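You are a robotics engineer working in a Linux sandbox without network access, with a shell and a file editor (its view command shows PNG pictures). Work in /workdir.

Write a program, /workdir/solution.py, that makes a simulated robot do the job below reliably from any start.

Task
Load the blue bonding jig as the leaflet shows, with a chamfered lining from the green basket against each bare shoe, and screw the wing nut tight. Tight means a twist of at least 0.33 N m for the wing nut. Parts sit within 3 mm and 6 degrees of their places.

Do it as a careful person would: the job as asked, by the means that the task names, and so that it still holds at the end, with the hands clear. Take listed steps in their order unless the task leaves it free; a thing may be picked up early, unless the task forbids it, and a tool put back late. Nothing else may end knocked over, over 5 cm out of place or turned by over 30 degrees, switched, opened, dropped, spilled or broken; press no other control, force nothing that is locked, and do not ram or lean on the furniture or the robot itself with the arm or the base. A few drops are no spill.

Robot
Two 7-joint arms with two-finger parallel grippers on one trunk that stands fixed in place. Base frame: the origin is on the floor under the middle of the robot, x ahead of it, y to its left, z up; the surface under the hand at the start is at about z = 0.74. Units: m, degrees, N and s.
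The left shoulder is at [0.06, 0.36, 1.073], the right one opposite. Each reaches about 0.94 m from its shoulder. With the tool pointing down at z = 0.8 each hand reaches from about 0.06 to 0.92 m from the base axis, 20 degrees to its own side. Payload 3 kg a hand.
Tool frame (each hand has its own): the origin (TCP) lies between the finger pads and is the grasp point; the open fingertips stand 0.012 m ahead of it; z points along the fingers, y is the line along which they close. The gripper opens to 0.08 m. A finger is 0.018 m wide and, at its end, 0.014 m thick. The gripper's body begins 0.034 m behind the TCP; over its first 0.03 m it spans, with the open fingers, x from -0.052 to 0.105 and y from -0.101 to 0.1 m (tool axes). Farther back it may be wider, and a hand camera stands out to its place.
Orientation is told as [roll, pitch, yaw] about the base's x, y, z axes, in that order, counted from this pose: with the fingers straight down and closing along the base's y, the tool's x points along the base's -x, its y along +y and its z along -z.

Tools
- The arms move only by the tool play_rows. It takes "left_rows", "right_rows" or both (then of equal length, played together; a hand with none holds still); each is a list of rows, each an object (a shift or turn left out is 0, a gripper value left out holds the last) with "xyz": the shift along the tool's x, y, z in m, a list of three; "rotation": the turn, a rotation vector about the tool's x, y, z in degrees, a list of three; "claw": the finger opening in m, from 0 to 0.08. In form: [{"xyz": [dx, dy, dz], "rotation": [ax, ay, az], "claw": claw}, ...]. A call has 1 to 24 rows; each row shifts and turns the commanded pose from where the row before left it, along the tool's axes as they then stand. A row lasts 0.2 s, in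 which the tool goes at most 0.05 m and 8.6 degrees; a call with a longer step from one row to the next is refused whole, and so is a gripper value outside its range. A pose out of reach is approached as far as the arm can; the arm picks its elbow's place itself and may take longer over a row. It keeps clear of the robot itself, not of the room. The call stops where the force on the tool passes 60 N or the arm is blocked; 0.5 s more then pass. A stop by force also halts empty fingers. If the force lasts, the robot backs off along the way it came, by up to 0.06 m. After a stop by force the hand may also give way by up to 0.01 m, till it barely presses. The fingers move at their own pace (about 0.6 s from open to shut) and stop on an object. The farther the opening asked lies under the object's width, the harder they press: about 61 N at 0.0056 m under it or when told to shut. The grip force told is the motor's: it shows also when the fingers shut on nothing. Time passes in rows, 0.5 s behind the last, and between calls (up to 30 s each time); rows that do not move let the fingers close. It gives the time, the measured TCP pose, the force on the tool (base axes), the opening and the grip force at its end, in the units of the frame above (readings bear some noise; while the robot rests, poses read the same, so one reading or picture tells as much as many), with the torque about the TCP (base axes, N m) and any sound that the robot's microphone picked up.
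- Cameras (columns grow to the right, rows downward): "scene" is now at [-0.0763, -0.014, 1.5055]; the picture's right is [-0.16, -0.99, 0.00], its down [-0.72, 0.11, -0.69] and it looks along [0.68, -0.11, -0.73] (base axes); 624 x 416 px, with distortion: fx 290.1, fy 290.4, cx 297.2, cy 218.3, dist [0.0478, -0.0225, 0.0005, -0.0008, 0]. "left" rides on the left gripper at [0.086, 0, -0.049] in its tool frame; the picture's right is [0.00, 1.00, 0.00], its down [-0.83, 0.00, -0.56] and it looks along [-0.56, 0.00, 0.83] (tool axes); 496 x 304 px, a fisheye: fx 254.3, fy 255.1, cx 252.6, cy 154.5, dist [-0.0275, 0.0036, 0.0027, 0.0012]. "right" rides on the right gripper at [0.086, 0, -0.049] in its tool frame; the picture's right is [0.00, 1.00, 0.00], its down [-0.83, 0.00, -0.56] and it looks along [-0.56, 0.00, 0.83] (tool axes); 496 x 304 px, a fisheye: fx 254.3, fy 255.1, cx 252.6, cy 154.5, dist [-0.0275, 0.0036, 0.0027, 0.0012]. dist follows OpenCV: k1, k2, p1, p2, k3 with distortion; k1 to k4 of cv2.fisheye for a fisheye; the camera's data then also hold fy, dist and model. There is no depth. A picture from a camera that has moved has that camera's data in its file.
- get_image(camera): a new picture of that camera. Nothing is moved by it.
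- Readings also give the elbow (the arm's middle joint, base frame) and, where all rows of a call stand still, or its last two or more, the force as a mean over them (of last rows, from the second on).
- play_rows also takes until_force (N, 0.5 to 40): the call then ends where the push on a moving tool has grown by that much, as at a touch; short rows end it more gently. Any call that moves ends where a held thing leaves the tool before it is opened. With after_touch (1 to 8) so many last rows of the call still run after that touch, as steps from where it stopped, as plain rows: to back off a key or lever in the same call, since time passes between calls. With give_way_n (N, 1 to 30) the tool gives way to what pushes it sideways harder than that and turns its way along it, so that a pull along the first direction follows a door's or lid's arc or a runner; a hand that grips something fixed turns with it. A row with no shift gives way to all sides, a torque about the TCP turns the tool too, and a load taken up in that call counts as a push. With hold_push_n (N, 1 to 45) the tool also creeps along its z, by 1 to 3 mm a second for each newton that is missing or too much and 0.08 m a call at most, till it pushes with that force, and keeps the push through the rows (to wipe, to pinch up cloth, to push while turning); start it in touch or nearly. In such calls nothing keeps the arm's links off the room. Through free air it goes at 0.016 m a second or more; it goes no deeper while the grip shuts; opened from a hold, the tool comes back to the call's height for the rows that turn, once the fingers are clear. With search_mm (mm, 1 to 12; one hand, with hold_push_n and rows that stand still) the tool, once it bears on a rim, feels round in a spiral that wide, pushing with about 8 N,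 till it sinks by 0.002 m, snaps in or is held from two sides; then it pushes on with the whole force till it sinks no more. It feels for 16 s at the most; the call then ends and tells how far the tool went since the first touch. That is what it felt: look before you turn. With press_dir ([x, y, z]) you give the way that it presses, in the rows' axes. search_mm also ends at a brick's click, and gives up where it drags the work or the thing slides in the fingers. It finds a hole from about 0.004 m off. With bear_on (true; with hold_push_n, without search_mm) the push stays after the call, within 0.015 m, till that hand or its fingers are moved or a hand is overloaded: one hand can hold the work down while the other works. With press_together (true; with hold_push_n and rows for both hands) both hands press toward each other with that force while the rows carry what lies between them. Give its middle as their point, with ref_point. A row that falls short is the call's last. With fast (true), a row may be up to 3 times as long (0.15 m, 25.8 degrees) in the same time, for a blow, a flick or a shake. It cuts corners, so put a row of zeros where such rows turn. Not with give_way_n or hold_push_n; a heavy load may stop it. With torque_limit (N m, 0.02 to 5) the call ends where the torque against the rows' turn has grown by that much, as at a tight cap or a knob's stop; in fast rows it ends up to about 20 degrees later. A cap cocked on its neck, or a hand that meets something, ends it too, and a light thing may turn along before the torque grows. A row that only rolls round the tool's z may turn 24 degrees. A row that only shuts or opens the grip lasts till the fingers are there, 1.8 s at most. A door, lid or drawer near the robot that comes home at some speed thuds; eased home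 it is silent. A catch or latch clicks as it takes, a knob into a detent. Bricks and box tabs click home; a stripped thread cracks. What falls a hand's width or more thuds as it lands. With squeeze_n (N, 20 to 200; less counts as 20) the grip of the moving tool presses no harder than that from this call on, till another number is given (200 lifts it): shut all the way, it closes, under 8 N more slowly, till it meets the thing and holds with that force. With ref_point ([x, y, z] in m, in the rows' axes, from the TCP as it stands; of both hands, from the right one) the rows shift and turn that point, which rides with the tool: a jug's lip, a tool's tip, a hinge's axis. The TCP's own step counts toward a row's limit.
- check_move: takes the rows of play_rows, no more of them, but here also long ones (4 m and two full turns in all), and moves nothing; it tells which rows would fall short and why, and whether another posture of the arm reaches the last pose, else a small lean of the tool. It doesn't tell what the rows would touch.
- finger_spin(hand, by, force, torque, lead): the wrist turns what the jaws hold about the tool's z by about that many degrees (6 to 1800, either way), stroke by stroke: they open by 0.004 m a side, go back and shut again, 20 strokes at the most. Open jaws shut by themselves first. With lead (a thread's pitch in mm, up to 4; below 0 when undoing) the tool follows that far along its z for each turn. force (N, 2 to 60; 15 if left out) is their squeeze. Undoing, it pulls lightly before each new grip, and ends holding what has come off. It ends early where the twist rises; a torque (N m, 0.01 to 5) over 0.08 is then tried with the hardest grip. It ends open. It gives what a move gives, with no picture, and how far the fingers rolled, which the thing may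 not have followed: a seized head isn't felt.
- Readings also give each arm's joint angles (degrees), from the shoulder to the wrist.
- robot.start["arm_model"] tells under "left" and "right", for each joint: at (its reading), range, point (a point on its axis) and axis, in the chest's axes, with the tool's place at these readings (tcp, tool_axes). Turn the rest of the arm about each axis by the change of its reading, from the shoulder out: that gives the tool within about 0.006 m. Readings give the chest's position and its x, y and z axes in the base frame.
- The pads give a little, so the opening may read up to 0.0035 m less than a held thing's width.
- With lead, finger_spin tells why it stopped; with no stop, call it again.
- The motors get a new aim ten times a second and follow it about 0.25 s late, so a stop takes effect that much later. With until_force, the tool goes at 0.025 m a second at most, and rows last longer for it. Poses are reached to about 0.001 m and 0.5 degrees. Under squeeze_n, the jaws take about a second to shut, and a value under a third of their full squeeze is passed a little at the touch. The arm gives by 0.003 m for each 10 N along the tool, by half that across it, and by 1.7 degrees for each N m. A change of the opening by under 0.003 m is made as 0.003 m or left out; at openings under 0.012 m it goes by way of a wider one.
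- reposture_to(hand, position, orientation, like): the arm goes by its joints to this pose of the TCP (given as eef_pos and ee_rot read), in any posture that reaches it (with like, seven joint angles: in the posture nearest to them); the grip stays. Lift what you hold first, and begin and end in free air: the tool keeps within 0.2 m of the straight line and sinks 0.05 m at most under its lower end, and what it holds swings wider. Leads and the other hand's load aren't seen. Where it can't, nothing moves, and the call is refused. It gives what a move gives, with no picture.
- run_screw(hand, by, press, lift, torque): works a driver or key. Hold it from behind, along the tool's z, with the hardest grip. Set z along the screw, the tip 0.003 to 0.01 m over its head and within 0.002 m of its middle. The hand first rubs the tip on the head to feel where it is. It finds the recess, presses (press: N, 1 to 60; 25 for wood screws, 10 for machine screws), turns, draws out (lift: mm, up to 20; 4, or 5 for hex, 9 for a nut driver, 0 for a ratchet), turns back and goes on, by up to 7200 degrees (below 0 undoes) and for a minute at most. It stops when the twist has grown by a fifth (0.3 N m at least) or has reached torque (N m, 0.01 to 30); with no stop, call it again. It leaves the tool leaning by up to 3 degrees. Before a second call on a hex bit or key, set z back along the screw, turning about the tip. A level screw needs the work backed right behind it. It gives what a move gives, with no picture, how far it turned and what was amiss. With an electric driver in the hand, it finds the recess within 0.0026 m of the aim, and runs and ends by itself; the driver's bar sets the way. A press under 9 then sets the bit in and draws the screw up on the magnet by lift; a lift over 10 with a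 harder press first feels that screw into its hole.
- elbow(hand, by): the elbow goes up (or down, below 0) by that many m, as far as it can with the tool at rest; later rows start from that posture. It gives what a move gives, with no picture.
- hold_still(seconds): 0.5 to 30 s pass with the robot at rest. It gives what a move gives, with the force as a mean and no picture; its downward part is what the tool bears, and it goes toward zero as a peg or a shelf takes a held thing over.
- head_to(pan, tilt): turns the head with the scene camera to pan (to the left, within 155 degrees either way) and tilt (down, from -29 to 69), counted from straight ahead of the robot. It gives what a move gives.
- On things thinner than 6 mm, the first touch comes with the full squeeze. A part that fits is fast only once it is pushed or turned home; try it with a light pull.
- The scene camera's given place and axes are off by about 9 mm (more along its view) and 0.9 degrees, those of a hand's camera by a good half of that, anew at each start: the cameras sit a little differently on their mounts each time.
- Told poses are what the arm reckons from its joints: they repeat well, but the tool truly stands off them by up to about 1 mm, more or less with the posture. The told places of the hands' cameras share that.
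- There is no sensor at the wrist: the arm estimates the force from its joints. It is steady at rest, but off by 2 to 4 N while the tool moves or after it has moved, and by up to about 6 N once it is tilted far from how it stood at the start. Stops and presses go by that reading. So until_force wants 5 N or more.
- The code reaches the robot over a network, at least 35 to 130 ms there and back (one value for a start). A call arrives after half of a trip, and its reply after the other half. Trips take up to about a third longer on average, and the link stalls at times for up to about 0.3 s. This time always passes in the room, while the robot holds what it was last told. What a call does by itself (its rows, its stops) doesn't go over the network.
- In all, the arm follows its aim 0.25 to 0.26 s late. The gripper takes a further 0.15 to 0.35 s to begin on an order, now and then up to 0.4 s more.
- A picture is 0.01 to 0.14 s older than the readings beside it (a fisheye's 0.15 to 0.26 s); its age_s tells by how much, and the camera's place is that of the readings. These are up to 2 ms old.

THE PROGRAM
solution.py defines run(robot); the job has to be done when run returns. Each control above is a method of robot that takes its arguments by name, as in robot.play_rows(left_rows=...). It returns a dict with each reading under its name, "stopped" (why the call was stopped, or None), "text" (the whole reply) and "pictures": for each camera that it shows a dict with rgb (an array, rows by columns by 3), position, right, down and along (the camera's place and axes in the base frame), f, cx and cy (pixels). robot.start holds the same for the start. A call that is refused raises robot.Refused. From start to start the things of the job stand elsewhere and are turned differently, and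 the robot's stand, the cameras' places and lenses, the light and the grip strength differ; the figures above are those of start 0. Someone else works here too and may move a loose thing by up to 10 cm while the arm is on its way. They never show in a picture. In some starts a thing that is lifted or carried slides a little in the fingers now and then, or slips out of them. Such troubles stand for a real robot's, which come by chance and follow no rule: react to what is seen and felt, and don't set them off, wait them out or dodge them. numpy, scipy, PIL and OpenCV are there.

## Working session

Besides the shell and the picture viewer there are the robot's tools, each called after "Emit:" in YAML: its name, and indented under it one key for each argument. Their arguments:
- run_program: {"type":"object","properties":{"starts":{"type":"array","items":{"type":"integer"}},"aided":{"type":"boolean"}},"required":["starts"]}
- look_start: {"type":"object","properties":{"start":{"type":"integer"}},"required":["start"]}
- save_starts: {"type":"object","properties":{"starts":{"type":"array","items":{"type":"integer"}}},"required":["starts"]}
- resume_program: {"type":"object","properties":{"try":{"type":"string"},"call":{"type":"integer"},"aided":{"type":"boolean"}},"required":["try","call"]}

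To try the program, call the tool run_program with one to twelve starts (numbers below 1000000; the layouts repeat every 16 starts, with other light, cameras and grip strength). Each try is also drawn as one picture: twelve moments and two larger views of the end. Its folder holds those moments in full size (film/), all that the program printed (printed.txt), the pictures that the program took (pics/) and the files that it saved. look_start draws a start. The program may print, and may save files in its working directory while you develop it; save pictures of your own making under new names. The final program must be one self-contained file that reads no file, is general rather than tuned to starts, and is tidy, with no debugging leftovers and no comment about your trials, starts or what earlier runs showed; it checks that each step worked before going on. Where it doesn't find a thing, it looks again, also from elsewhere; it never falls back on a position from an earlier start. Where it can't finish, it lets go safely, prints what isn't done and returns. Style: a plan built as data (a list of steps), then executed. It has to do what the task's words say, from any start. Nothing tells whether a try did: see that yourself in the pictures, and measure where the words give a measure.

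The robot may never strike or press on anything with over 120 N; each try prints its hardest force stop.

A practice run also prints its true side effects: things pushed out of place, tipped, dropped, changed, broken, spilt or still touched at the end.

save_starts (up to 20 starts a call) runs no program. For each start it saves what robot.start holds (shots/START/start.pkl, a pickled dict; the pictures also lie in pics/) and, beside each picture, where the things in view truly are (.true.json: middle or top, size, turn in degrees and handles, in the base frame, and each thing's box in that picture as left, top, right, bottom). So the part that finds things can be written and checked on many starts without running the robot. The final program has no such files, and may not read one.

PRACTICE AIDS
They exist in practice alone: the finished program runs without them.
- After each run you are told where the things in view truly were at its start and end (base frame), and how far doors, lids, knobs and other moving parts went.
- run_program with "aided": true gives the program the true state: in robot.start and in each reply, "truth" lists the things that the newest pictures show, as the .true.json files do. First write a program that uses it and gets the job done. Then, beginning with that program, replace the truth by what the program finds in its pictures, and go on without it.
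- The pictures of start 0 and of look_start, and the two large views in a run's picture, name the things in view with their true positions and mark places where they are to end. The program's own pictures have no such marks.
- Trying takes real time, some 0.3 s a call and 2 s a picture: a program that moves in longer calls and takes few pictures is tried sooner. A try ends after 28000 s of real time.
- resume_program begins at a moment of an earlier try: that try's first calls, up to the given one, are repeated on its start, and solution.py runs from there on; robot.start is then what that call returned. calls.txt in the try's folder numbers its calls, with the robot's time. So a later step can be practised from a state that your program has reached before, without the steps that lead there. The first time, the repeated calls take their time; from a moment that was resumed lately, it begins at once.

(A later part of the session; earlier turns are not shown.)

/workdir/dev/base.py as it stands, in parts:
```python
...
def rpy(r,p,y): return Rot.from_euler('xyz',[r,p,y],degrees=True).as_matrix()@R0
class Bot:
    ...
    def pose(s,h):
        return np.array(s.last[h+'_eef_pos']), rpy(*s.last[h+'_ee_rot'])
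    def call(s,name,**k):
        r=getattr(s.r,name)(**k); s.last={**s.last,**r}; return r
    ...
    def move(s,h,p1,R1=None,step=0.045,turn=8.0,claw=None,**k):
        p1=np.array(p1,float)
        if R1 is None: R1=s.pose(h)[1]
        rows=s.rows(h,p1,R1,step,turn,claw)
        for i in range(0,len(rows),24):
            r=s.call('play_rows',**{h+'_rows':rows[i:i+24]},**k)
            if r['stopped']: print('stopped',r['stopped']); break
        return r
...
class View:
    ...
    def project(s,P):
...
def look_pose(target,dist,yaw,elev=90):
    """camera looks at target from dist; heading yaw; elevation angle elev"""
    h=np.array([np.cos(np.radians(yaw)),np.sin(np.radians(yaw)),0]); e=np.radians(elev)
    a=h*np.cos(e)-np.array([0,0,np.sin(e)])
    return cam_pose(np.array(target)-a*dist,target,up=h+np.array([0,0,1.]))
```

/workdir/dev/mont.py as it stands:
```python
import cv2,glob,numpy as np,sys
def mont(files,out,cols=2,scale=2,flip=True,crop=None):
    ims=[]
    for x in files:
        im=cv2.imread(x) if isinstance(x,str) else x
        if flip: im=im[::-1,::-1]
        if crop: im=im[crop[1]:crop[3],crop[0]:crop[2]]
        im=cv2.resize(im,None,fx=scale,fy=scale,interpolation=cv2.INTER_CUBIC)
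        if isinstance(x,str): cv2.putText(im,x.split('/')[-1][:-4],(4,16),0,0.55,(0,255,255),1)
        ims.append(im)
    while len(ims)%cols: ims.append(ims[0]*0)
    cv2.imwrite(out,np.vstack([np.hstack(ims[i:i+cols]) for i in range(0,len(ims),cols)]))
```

View /workdir/v/a.png

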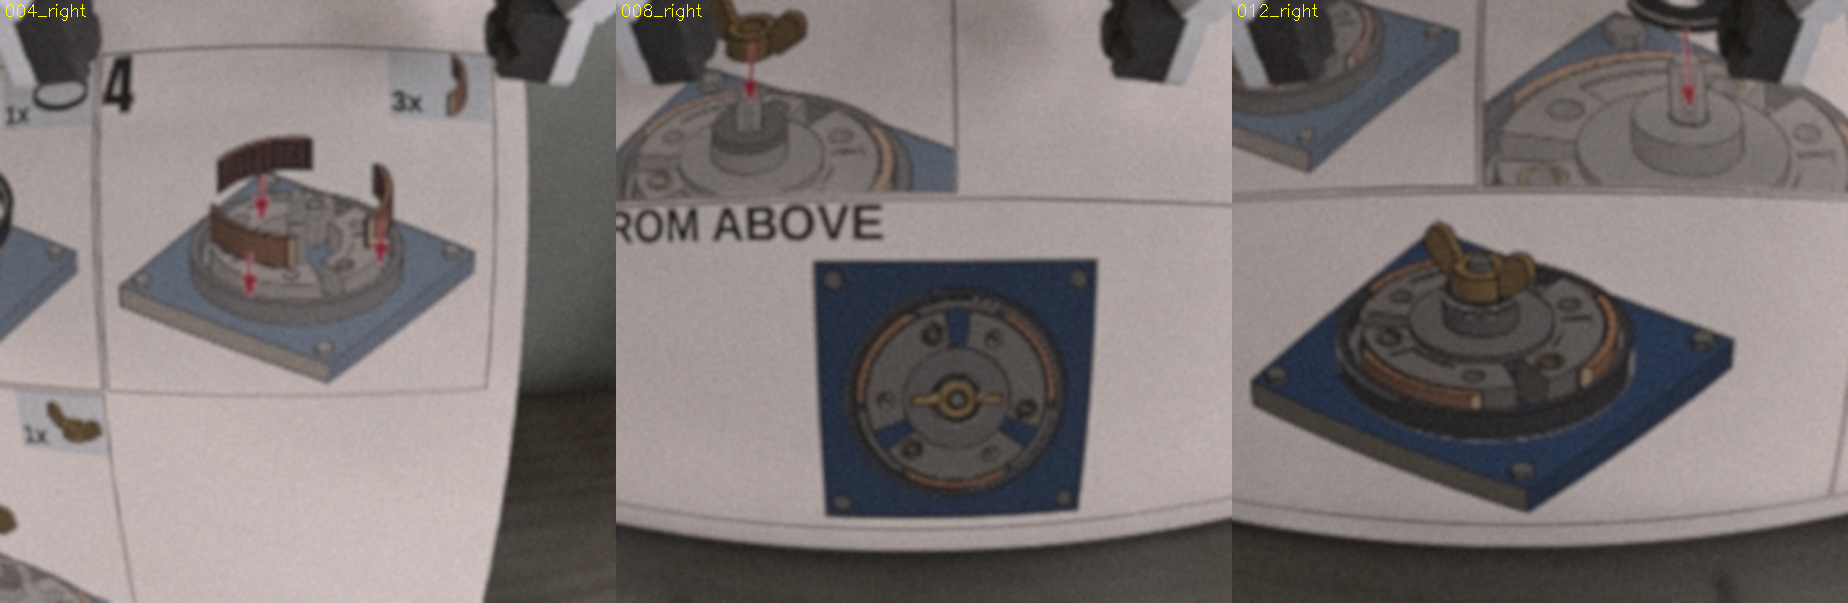

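View /workdir/v/b.png

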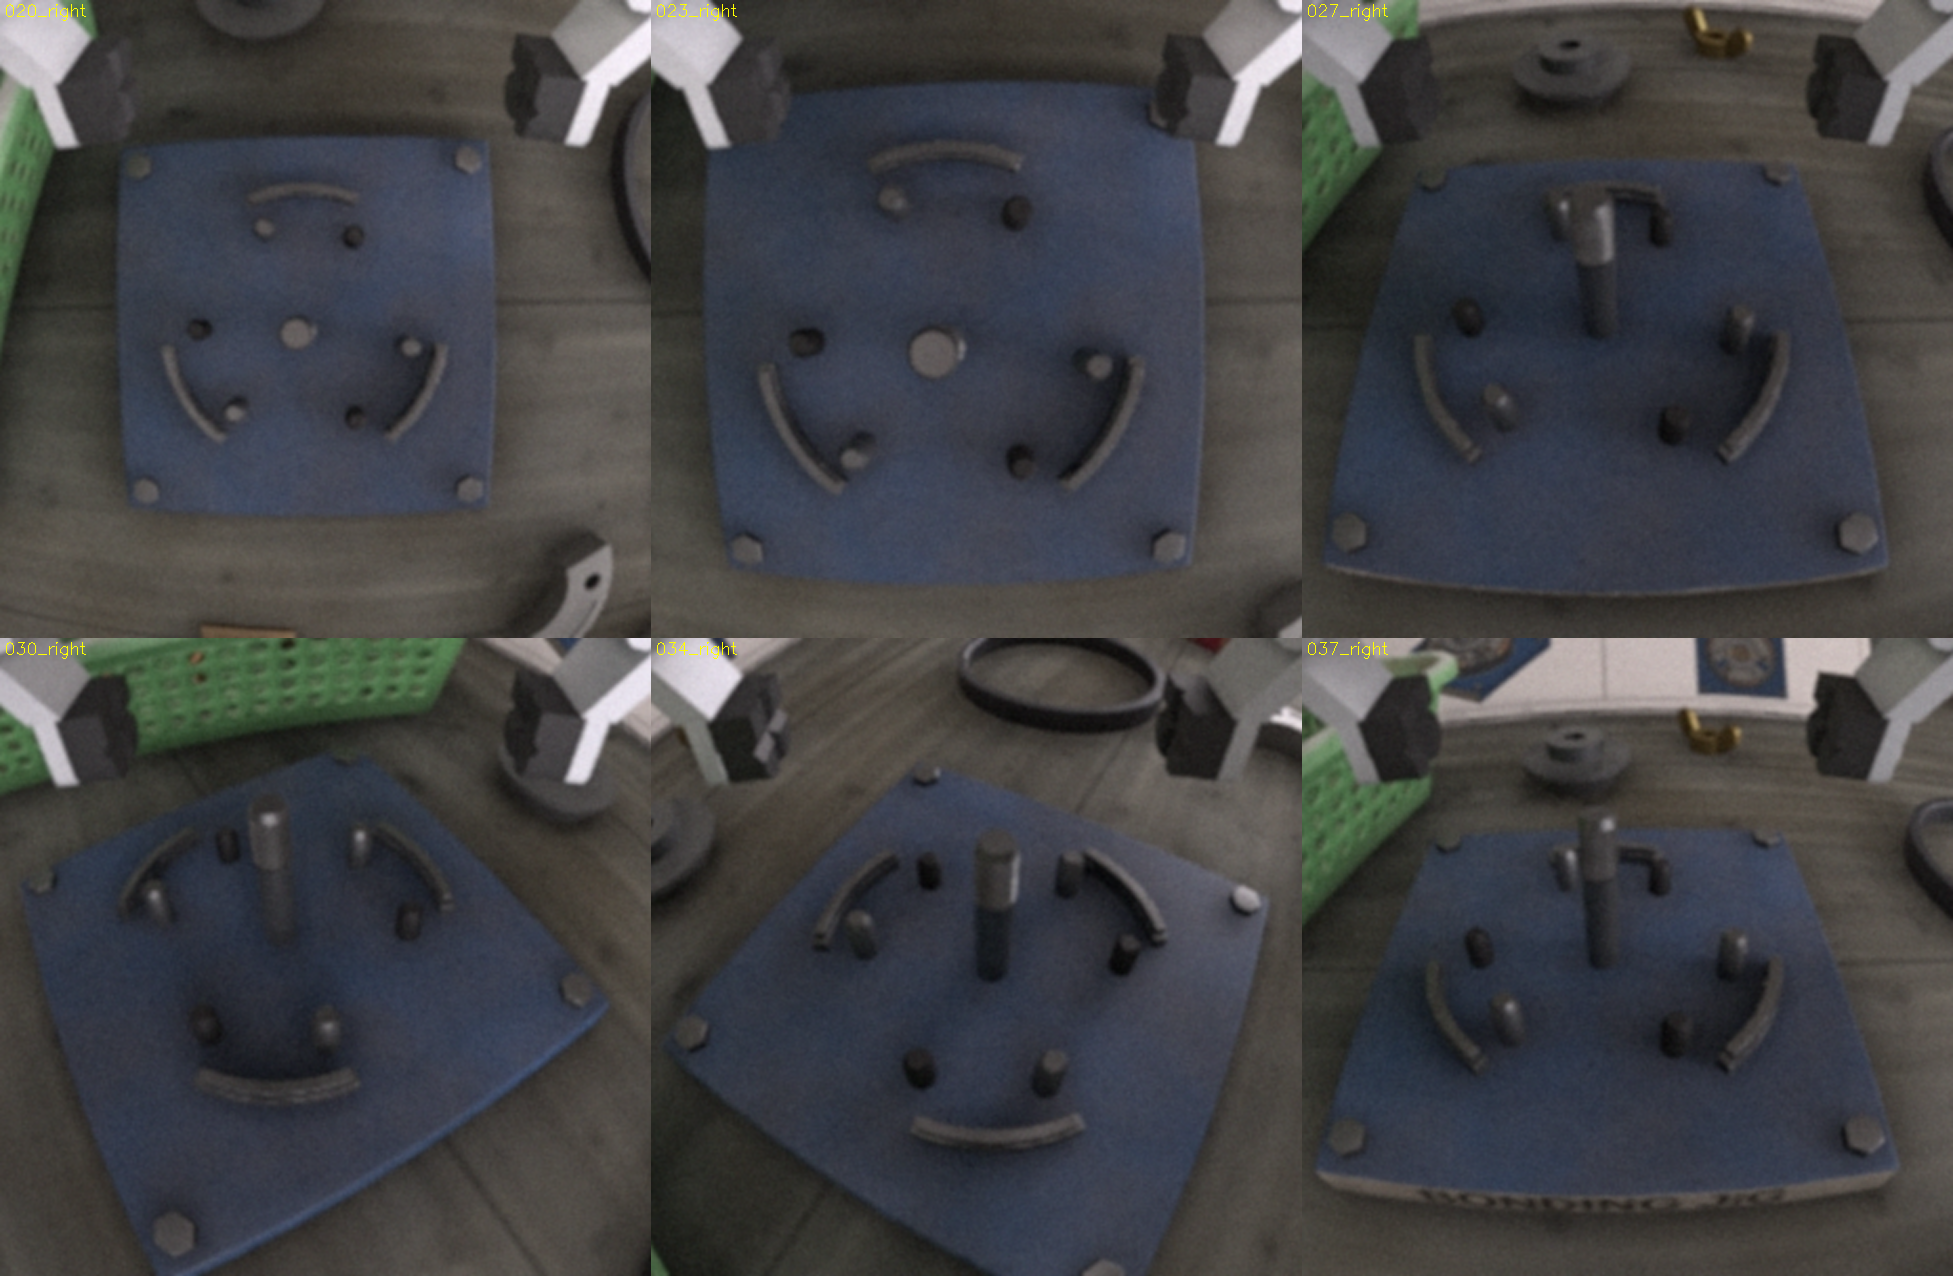

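View /workdir/v/c.png

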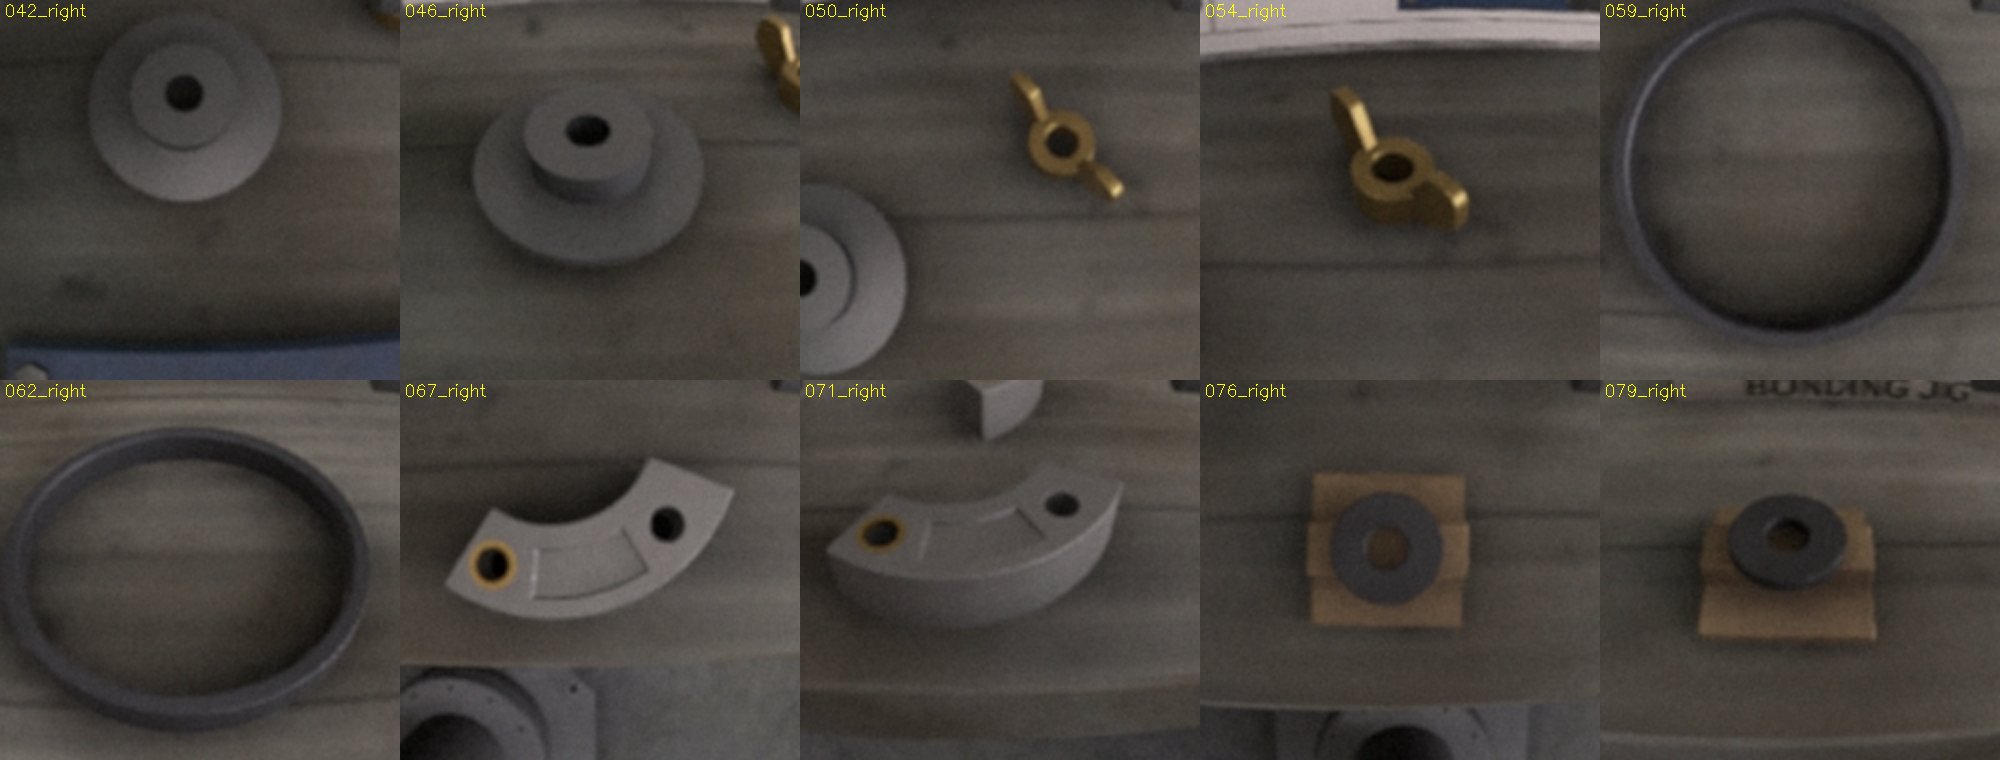

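View /workdir/v/d.png

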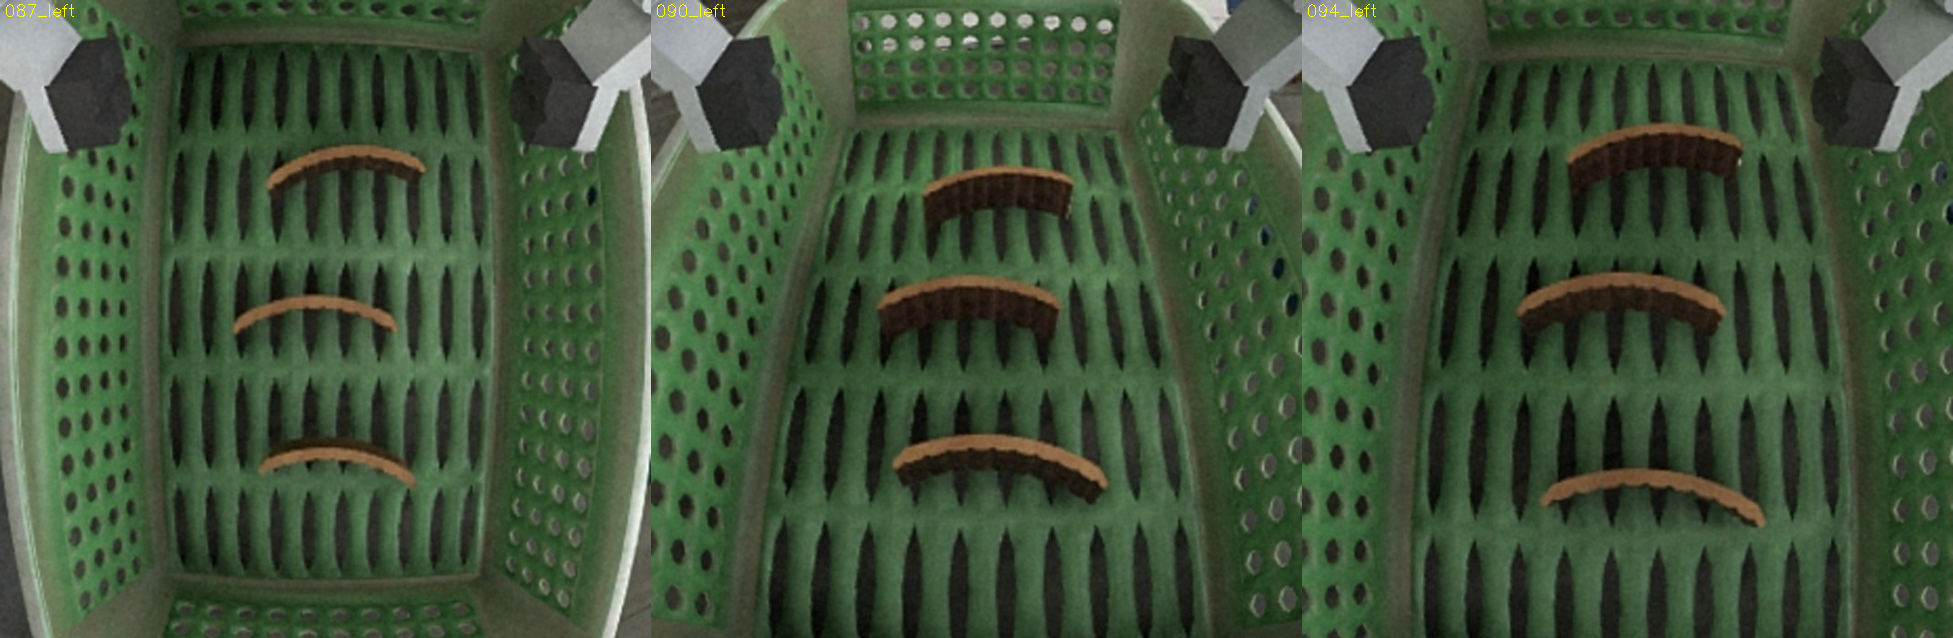

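```bash
cd /workdir; cat > dev/io_.py <<'EOF'
import json,cv2,glob,numpy as np
def load(path):
    path=path.replace('.png','')
    d=json.load(open(path+'.json')); d['rgb']=cv2.imread(path+'.png')[:,:,::-1].copy(); return d
def ortho(v,c,z,half,res,yaw=0):
    n=int(half/res); a=np.arange(-n,n+1)*res
    X,Y=np.meshgrid(a,-a); cs,sn=np.cos(np.radians(yaw)),np.sin(np.radians(yaw))
    P=np.stack([c[0]+cs*X-sn*Y,c[1]+sn*X+cs*Y,np.full_like(X,z)],-1)
    uv=v.project(P).astype(np.float32)
    return cv2.remap(np.ascontiguousarray(v.rgb[:,:,::-1]),uv[...,0],uv[...,1],cv2.INTER_CUBIC)
def gain(im,g=1.6): return np.clip(im*g,0,255).astype(np.uint8)
EOF
cat > dev/m1.py <<'EOF'
import sys; sys.path.insert(0,'dev')
from base import *; from io_ import *
from scipy.optimize import least_squares
names=['020','023','027','030','034','037']
V=[View(load(f'runs/006_start3/pics/{n}_right')) for n in names]
# clicks in montage coordinates
def px(i,x,y):
    x-=651*(i%3); y-=638*(i//3)
    return [495-((x+0.5)/2.1-0.5+90), 303-((y+0.5)/2.1-0.5)]
obs={
'bFL':{0:(138,165),2:(1433,178),3:(40,880),5:(1447,840)},
'bFR':{0:(469,160),2:(1777,173),5:(1768,838),4:(690,1030)},
'bNL':{0:(146,492),1:(747,549),2:(1349,533),5:(1346,1136)},
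'bNR':{0:(470,488),1:(1170,548),2:(1857,535),5:(1864,1135)},
'stud':{0:(295,333),1:(932,353),2:(1592,195),3:(268,805),4:(995,840)},
}
obs['bFL']={0:(138,165),2:(1433,178),5:(1447,840),3:(345,757),4:(690,1030)}
obs['bFR']={0:(469,160),2:(1777,173),5:(1768,838),3:(577,990),4:(926,774)}
obs['bNL'][3]=(40,880); obs['bNR'][3]=(174,1235); obs['bNR'][4]=(1245,899)
obs.update({'sF':{0:(263,228),1:(890,200),3:(359,830),4:(858,920)},'dF':{0:(353,236),1:(1017,210),3:(410,910),4:(929,860)},
'sL':{0:(233,412),1:(853,457),2:(1495,394),5:(1504,1003),3:(151,888),4:(1051,1060)},'dL':{0:(198,329),1:(802,342),2:(1465,307),4:(918,1060)},
'sR':{0:(412,347),1:(1099,366),2:(1742,314),3:(327,1018),4:(1070,860),5:(1735,938)},'dR':{0:(355,417),1:(1021,463),2:(1673,417),3:(205,1017),4:(1128,941)},
'cNL':{0:(128,506),1:(729,567),2:(1326,563),5:(1316,1168),3:(23,886)},'cNR':{0:(486,505),1:(1190,566),2:(1887,567),5:(1897,1165),4:(1269,902)},
'cFL':{0:(122,148),2:(1421,170),4:(664,1045),5:(1436,832)},'cFR':{0:(488,140),2:(1794,165),3:(607,1003),4:(922,760)},
})
keys=list(obs)
def res(x):
    out=[]
    for i,v in enumerate(V):
        w=View.__new__(View); w.__dict__=dict(v.__dict__)
        w.p=v.p+v.R@x[:3]; w.R=v.R@Rot.from_rotvec(x[3:6]).as_matrix()
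        for j,k in enumerate(keys):
            if i in obs[k]: out+=list(w.project(x[6+3*j:9+3*j])-px(i,*obs[k][i]))
    return np.r_[out,x[:3]/0.01,x[3:6]/0.02]
x0=np.r_[np.zeros(6),np.tile([0.51,-0.01,0.76],len(keys))]
r=least_squares(res,x0,loss='soft_l1')
print(r.x[:3]*1000,np.degrees(r.x[3:6]),np.sqrt(np.mean(r.fun**2)),np.abs(r.fun).max())
P=dict(zip(keys,r.x[6:].reshape(-1,3)))
c=np.mean([P[k] for k in keys if k[0]=='c'],0); print(c)
for k in keys:
    d=(P[k]-c)*1000; print(k,d.round(1),np.hypot(*d[:2]).round(1),np.degrees(np.arctan2(d[1],d[0])).round(1))
EOF
python3 dev/m1.py
```

```text
[-2.39440946 -3.2612263  -1.84313931] [ 0.12619027  0.69145323 -0.12583129] 0.5937476127316037 2.6351085294702443
[ 0.50203499 -0.00824922  0.75442281]
bFL [64.1 66.   3.1] 92.0 45.8
bFR [ 66.1 -63.8   2.7] 91.9 -44.0
bNL [-65.6  63.3   3.4] 91.2 136.0
bNR [-63.1 -66.    3. ] 91.3 -133.7
stud [ 0.7 -0.1 51. ] 0.7 -5.7
sF [35.9 13.6 15.1] 38.4 20.8
dF [ 33.6 -18.3  11. ] 38.3 -28.5
sL [-29.1  23.9  15.1] 37.6 140.6
dL [ 0. 38. 10.] 38.0 89.9
sR [ -5.5 -38.1  14.8] 38.5 -98.2
dR [-31.7 -19.6   9.8] 37.3 -148.2
cNL [-74.7  72.7  -1.3] 104.2 135.8
cNR [-72.3 -74.8   0.2] 104.0 -134.0
cFL [72.5 74.6  0.3] 104.0 45.8
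cFR [ 74.5 -72.5   0.8] 104.0 -44.2
```

```bash
cd /workdir; cat > dev/m2.py <<'EOF'
import sys; sys.path.insert(0,'dev')
from base import *; from io_ import *; from mont import mont
ims=[]
for s in range(16):
    v=View(load(f'shots/{s}/pics/000_scene'))
    im=ortho(v,(0.62,-0.1),0.752,0.5,0.003,yaw=-90)
    f=cv2.GaussianBlur(im.astype(np.float32),(0,0),1.5)+4
    l=np.log(f); bl=l[...,0]-l[...,2]; bl2=l[...,0]-l[...,1]
    m=np.minimum(bl-np.median(bl),1.6*(bl2-np.median(bl2)))
    mask=(m>0.22).astype(np.uint8)
    mask=cv2.morphologyEx(mask,cv2.MORPH_CLOSE,np.ones((7,7),np.uint8))
    cs,_=cv2.findContours(mask,cv2.RETR_EXTERNAL,cv2.CHAIN_APPROX_NONE)
    c=max(cs,key=cv2.contourArea); (u,w),(a,b),ang=cv2.minAreaRect(c)
    print(s,round(0.62-(w-166)*0.003,3),round(-0.1-(u-166)*0.003,3),round(a*3),round(b*3),round(-ang%90),np.median(m[int(w)-15:int(w)+15,int(u)-15:int(u)+15]).round(2))
    im=gain(im,1.3); cv2.drawContours(im,cs,-1,(0,255,255),1); ims.append(im)
mont(ims,'v/a.png',6,1,flip=False)
EOF
python3 dev/m2.py
```

```text
0 0.67 -0.065 161 160 43 0.44
1 0.716 0.035 153 146 50 0.36
2 0.506 0.041 155 156 5 0.48
3 0.516 -0.012 153 153 0 0.41
4 0.507 0.002 157 153 2 0.44
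5 0.591 0.004 156 152 4 0.42
6 0.643 0.028 151 148 45 0.38
7 0.663 0.003 150 152 47 0.31
8 0.615 -0.029 148 154 41 0.37
9 0.515 -0.381 143 144 2 0.28
10 0.645 0.08 151 151 45 0.38
11 0.585 0.011 150 149 36 0.37
12 0.683 -0.048 156 157 38 0.42
13 0.653 0.087 149 149 46 0.35
14 0.481 -0.01 148 150 88 0.38
15 0.669 0.023 155 159 45 0.37
```

View /workdir/v/a.png

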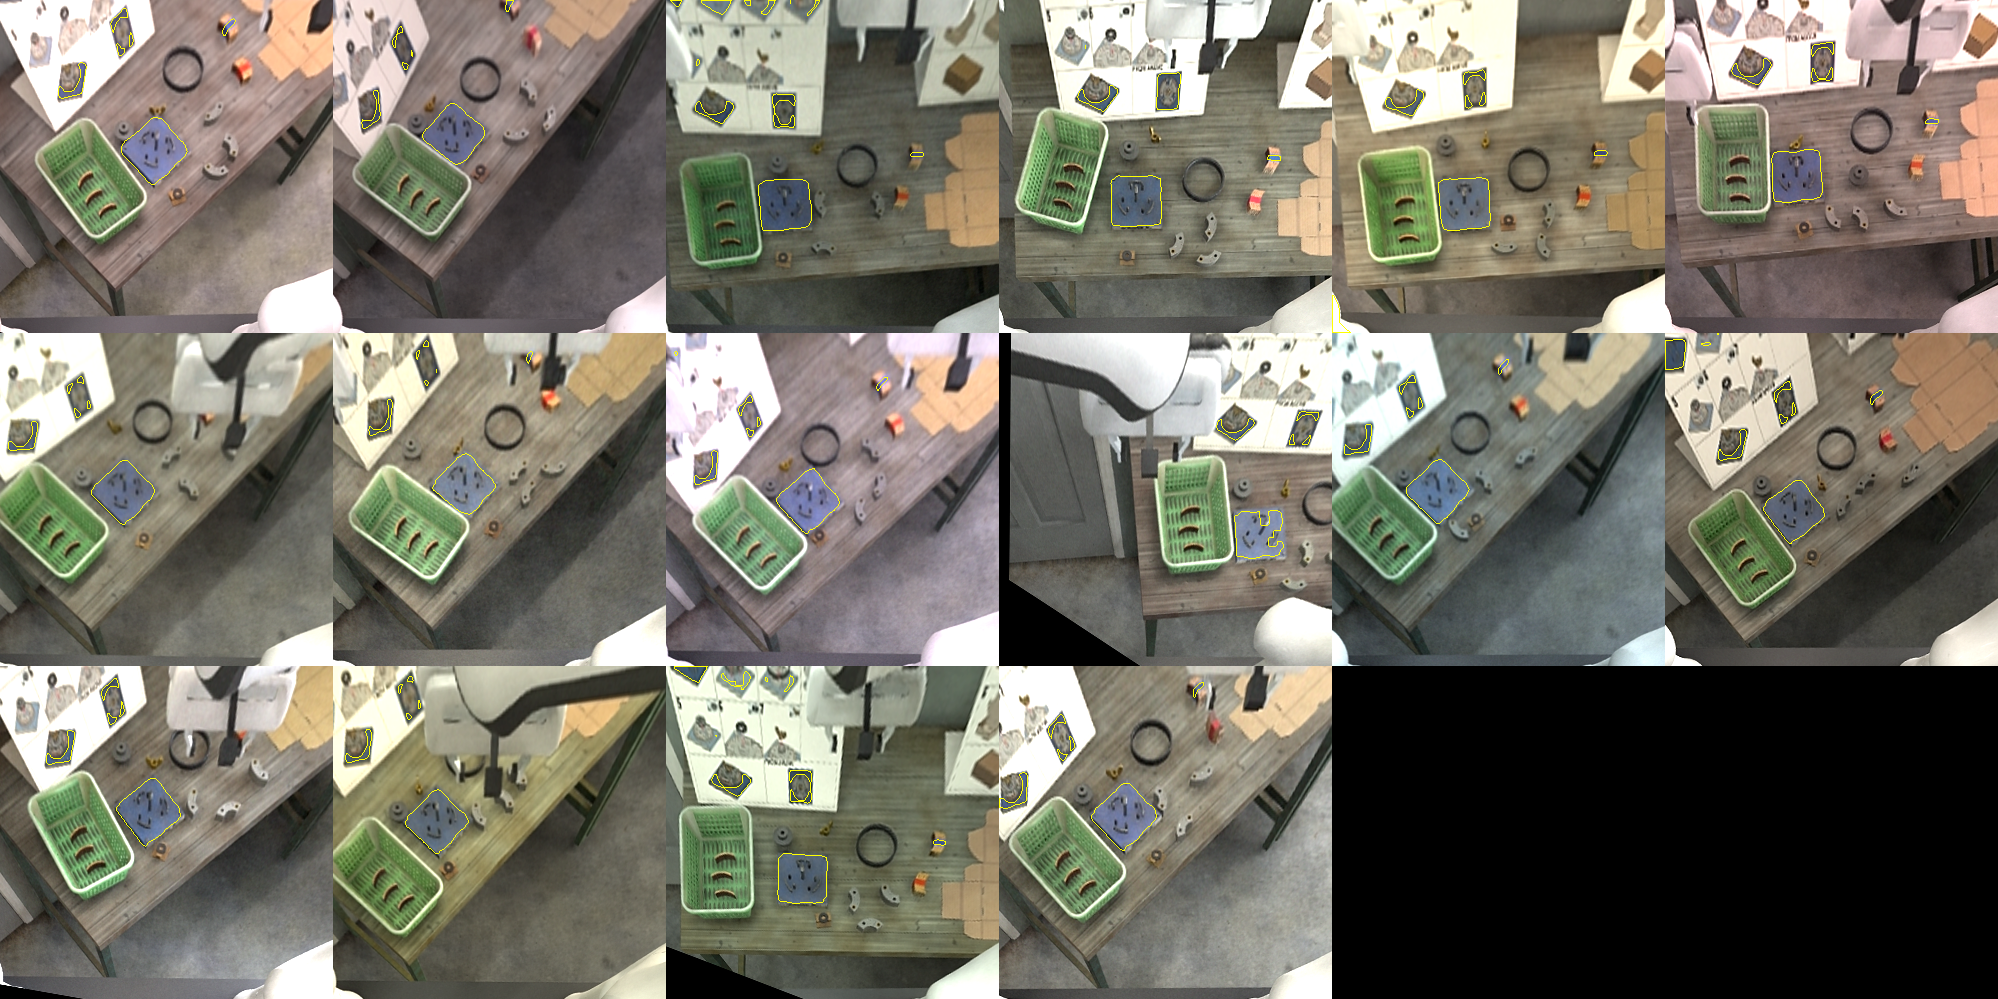

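```bash
cd /workdir; cat > dev/t1.py <<'EOF'
def run(robot):
    b=Bot(robot)
    T={t['name']:t for t in robot.start['truth']}
    v=View(robot.start['pictures']['scene'])
    a=np.arange(-166,167)*0.003; X,Y=np.meshgrid(0.62+a,-0.1+a,indexing='ij')
    uv=v.project(np.stack([X,Y,X*0+0.752],-1)).astype(np.float32)
    l=np.log(cv2.GaussianBlur(cv2.remap(v.rgb,uv[...,0],uv[...,1],1).astype(np.float32),(0,0),1.5)+4)
    m=l[...,2]-l[...,0]; m=cv2.blur(m,(45,45)); i=np.unravel_index(m.argmax(),m.shape); J=np.array([X[i],Y[i],0.755]); print(J)
    def shot(tag,p,R,h='right'):
        r=b.move(h,p,R); 
        r=b.call('hold_still',seconds=0.5)
        print(tag,np.round(p,4),r[h+'_eef_pos'],r[h+'_ee_rot'])
        b.shot(h)
    b.move('left',[0.45,0.45,1.0],rpy(0,0,0))
    for h,sg in (('right',1),('left',-1)):
        b.move(h,[0.5,0,0.95],rpy(0,0,0))
        for yaw,el,d in [(0,90,0.19),(0,90,0.145),(0,56,0.15),(50*sg,56,0.15),(100*sg,56,0.15),(100*sg,80,0.15),(-60*sg,56,0.15),(-60*sg,80,0.15),(0,35,0.15)]:
            shot('jig',*look_pose(J+[0,0,0.01],d,yaw,el),h=h)
        b.move(h,[0.5,0,0.92],rpy(0,0,0))
        if h=='right':
          for k in ['spreader cone','wing nut','clamp ring','bare clutch shoe','thick washer']:
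            for yaw,el,d in [(0,90,0.13),(0,50,0.11),(50,22,0.13)]:
                shot(k,*look_pose(T[k]['centre'],d+(0.03 if 'ring' in k else 0),yaw,el))
            b.move('right',b.pose('right')[0]+[0,0,0.08],rpy(0,0,0))
          b.move('right',[0.45,-0.45,1.0],rpy(0,0,0))
    # look at the left fingers with the right camera
    b.move('left',[0.5,0.1,1.05],rpy(-90,0,0))
    t=np.array([0.5,0.1,1.05])
    b.move('right',[0.5,-0.15,1.0],rpy(0,0,90))
    shot('fing',*look_pose(t,0.13,90,10))
    b.move('left',t,rpy(-90,0,0)@Rot.from_euler('z',90,degrees=True).as_matrix())
    shot('fing',*look_pose(t,0.13,90,10))
    b.shot('scene')
    b.call('play_rows',left_rows=[{'claw':0.02}])
    b.shot('left')
    b.call('play_rows',left_rows=[{'claw':0.0}])
    b.shot('left');b.shot('right')
EOF
cat dev/base.py dev/t1.py > solution.py
```

```text
(no output)
```

Emit:
run_program:
  starts: [14]
  aided: true

```text
start 14: the program ran to its end; ended at 144 s after 125 calls; force stops 0; side effects: none; picture: runs/007_start14/film.png
truly, at the start (base frame, m): clamp ring middle [0.592, -0.239, 0.749], turned -45.0 degrees; spreader cone middle [0.617, 0.044, 0.755], turned 65.0 degrees; chamfered lining middle [0.444, 0.215, 0.755], turned -5.0 degrees; bare clutch shoe middle [0.424, -0.167, 0.752], turned -89.0 degrees; chamfered lining middle [0.499, 0.226, 0.755], turned 2.0 degrees; bare clutch shoe middle [0.349, -0.213, 0.752], turned -1.0 degrees; chamfered lining middle [0.554, 0.217, 0.755], turned 9.0 degrees; bare clutch shoe middle [0.437, -0.274, 0.752], turned 135.0 degrees; thick washer middle [0.371, -0.075, 0.756], turned 96.0 degrees; wing nut middle [0.64, -0.086, 0.753], turned -50.0 degrees; washer rest middle [0.371, -0.075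, 0.748], turned -84.0 degrees; green basket middle [0.5, 0.221, 0.78], turned 1.0 degrees; red-taped bundle middle [0.471, -0.367, 0.752], turned 77.0 degrees; leaflet middle [0.811, 0.084, 0.874], turned -94.0 degrees; blue-taped bundle middle [0.591, -0.421, 0.752], turned -101.0 degrees
truly, at the end (base frame, m): clamp ring middle [0.592, -0.239, 0.749], turned -45.0 degrees; spreader cone middle [0.617, 0.044, 0.755], turned 65.0 degrees; chamfered lining middle [0.444, 0.215, 0.755], turned -5.0 degrees; bare clutch shoe middle [0.424, -0.167, 0.752], turned -89.0 degrees; chamfered lining middle [0.499, 0.226, 0.755], turned 2.0 degrees; bare clutch shoe middle [0.349, -0.213, 0.752], turned -1.0 degrees; chamfered lining middle [0.554, 0.217, 0.755], turned 9.0 degrees; bare clutch shoe middle [0.437, -0.274, 0.752], turned 135.0 degrees; thick washer middle [0.371, -0.075, 0.756], turned 96.0 degrees; wing nut middle [0.64, -0.086, 0.753], turned -50.0 degrees; green basket middle [0.5, 0.221, 0.78], turned 1.0 degrees; washer rest middle [0.371, -0.075, 0.748], turned -84.0 degrees; leaflet middle [0.824, 0.081, 0.874], turned -91.0 degrees
truly, parts that move: brown mailer left inner wall turns from 90 (shut) to 0 (open) degrees: 0 at the start, 0 to 0 on the way, 0 at the end; brown mailer left lid wing turns from 90 (shut) to 0 (open) degrees: 0 at the start, 0 to 0 on the way, 0 at the end; brown mailer left wall top turns from 90 (shut) to 0 (open) degrees: 0 at the start, 0 to 0 on the way, 0 at the end; brown mailer left back ear turns from 90 (shut) to 0 (open) degrees: 0 at the start, 0 to 0 on the way, 0 at the end; brown mailer left outer wall turns from 90 (shut) to 0 (open) degrees: 0 at the start, 0 to 0 on the way, 0 at the end
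.0092, 0.8397] [0.0, 0.5, -0.1]
jig [ 0.4832 -0.0085  0.84  ] [0.4829, -0.0092, 0.8397] [0.0, 0.1, 50.1]
jig [ 0.4817 -0.0081  0.84  ] [0.4821, -0.0076, 0.84] [0.0, 0.1, 100.1]
jig [0.4764 0.0218 0.8327] [0.4768, 0.0213, 0.833] [-0.1, 24.2, 99.8]
jig [ 0.483  -0.0117  0.84  ] [0.483, -0.0114, 0.84] [-0.3, 0.0, -59.8]
jig [ 0.4981 -0.0379  0.8327] [0.4975, -0.0381, 0.8328] [0.3, 24.5, -59.8]
jig [ 0.4569 -0.01    0.8357] [0.4569, -0.0101, 0.8353] [0.0, -20.5, 0.1]
spreader cone [0.6605 0.044  0.7961] [0.6445, 0.0381, 0.8078] [-0.3, 30.5, -0.3]
spreader cone [0.6368 0.044  0.7992] [0.6367, 0.0435, 0.799] [0.1, -5.8, -0.2]
spreader cone [0.603  0.0273 0.8108] [0.6032, 0.0272, 0.8111] [0.2, -33.4, 49.9]
wing nut [ 0.6835 -0.086   0.7941] [0.6845, -0.085, 0.7947] [0.1, 34.0, 0.2]
wing nut [ 0.6598 -0.086   0.7972] [0.66, -0.0861, 0.7972] [0.0, -5.7, 0.0]
wing nut [ 0.626  -0.1027  0.8088] [0.6255, -0.1029, 0.809] [0.0, -33.7, 49.9]
clamp ring [ 0.6355 -0.239   0.8201] [0.6347, -0.239, 0.82] [-0.1, 33.9, 0.1]
clamp ring [ 0.5925 -0.239   0.8161] [0.593, -0.2388, 0.816] [0.0, -5.4, -0.2]
clamp ring [ 0.5601 -0.277   0.816 ] [0.5595, -0.277, 0.8163] [-0.3, -33.8, 50.2]
bare clutch shoe [ 0.4805 -0.274   0.7931] [0.4807, -0.2736, 0.7926] [0.4, 34.2, 0.6]
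bare clutch shoe [ 0.4568 -0.274   0.7962] [0.4576, -0.2744, 0.7956] [-0.1, -5.6, 0.1]
bare clutch shoe [ 0.423  -0.2907  0.8078] [0.4227, -0.2903, 0.8084] [0.0, -33.9, 50.0]
thick washer [ 0.4145 -0.075   0.7971] [0.4145, -0.0752, 0.7995] [0.1, 34.2, 0.2]
thick washer [ 0.3908 -0.075   0.8002] [0.3905, -0.0748, 0.7994] [0.2, -5.3, -0.1]
thick washer [ 0.357  -0.0917  0.8118] [0.3571, -0.0916, 0.8118] [-0.4, -33.8, 50.3]
jig [ 0.5255 -0.01    0.8661] [0.5257, -0.0114, 0.8658] [-0.2, 34.3, -0.2]
jig [ 0.5255 -0.01    0.8211] [0.5255, -0.0101, 0.8209] [0.4, 34.2, 0.1]
jig [ 0.4839 -0.01    0.84  ] [0.484, -0.0098, 0.84] [-0.2, 0.4, 0.2]
jig [ 0.4832 -0.0115  0.84  ] [0.4837, -0.0113, 0.8396] [-0.1, 0.2, -49.8]
jig [ 0.4817 -0.0119  0.84  ] [0.4813, -0.0119, 0.8402] [0.1, 0.3, -100.0]
jig [ 0.4764 -0.0418  0.8327] [0.4761, -0.0415, 0.8326] [0.1, 24.5, -100.0]
jig [ 0.483  -0.0083  0.84  ] [0.4832, -0.0086, 0.8399] [-0.2, 0.5, 60.0]
jig [0.4981 0.0179 0.8327] [0.4981, 0.0178, 0.8331] [-0.1, 24.0, 59.7]
jig [ 0.4569 -0.01    0.8357] [0.4567, -0.0098, 0.8362] [0.2, -20.4, 0.3]
fing [0.5    0.0671 1.1   ] [0.5009, 0.0669, 1.1011] [-0.2, -45.9, 90.1]
fing [0.5    0.0671 1.1   ] [0.5002, 0.0677, 1.1001] [-0.2, -45.9, 90.1]
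```

```bash
cd /workdir; python3 -c "
import sys; sys.path.insert(0,'dev')
from mont import *; from io_ import *
f=sorted(glob.glob('runs/007_start14/pics/*.png'))[3:]
print([x.split('/')[-1][:-4] for x in f])
mont([f[-6],f[-5],f[-3],f[-2]],'v/a.png',2,1.8,flip=True)
mont([gain(cv2.imread(f[i]),1.4) for i in (11,14,17,20,23,18,19,13)],'v/b.png',4,2.4,crop=(150,75,350,235))
"
```

```text
['006_right', '009_right', '012_right', '016_right', '019_right', '023_right', '027_right', '030_right', '034_right', '039_right', '042_right', '046_right', '051_right', '054_right', '058_right', '063_right', '066_right', '070_right', '075_right', '078_right', '082_right', '087_right', '090_right', '094_right', '102_left', '105_left', '109_left', '112_left', '116_left', '119_left', '123_left', '126_left', '130_left', '137_right', '142_right', '143_scene', '145_left', '147_left', '148_right']
```

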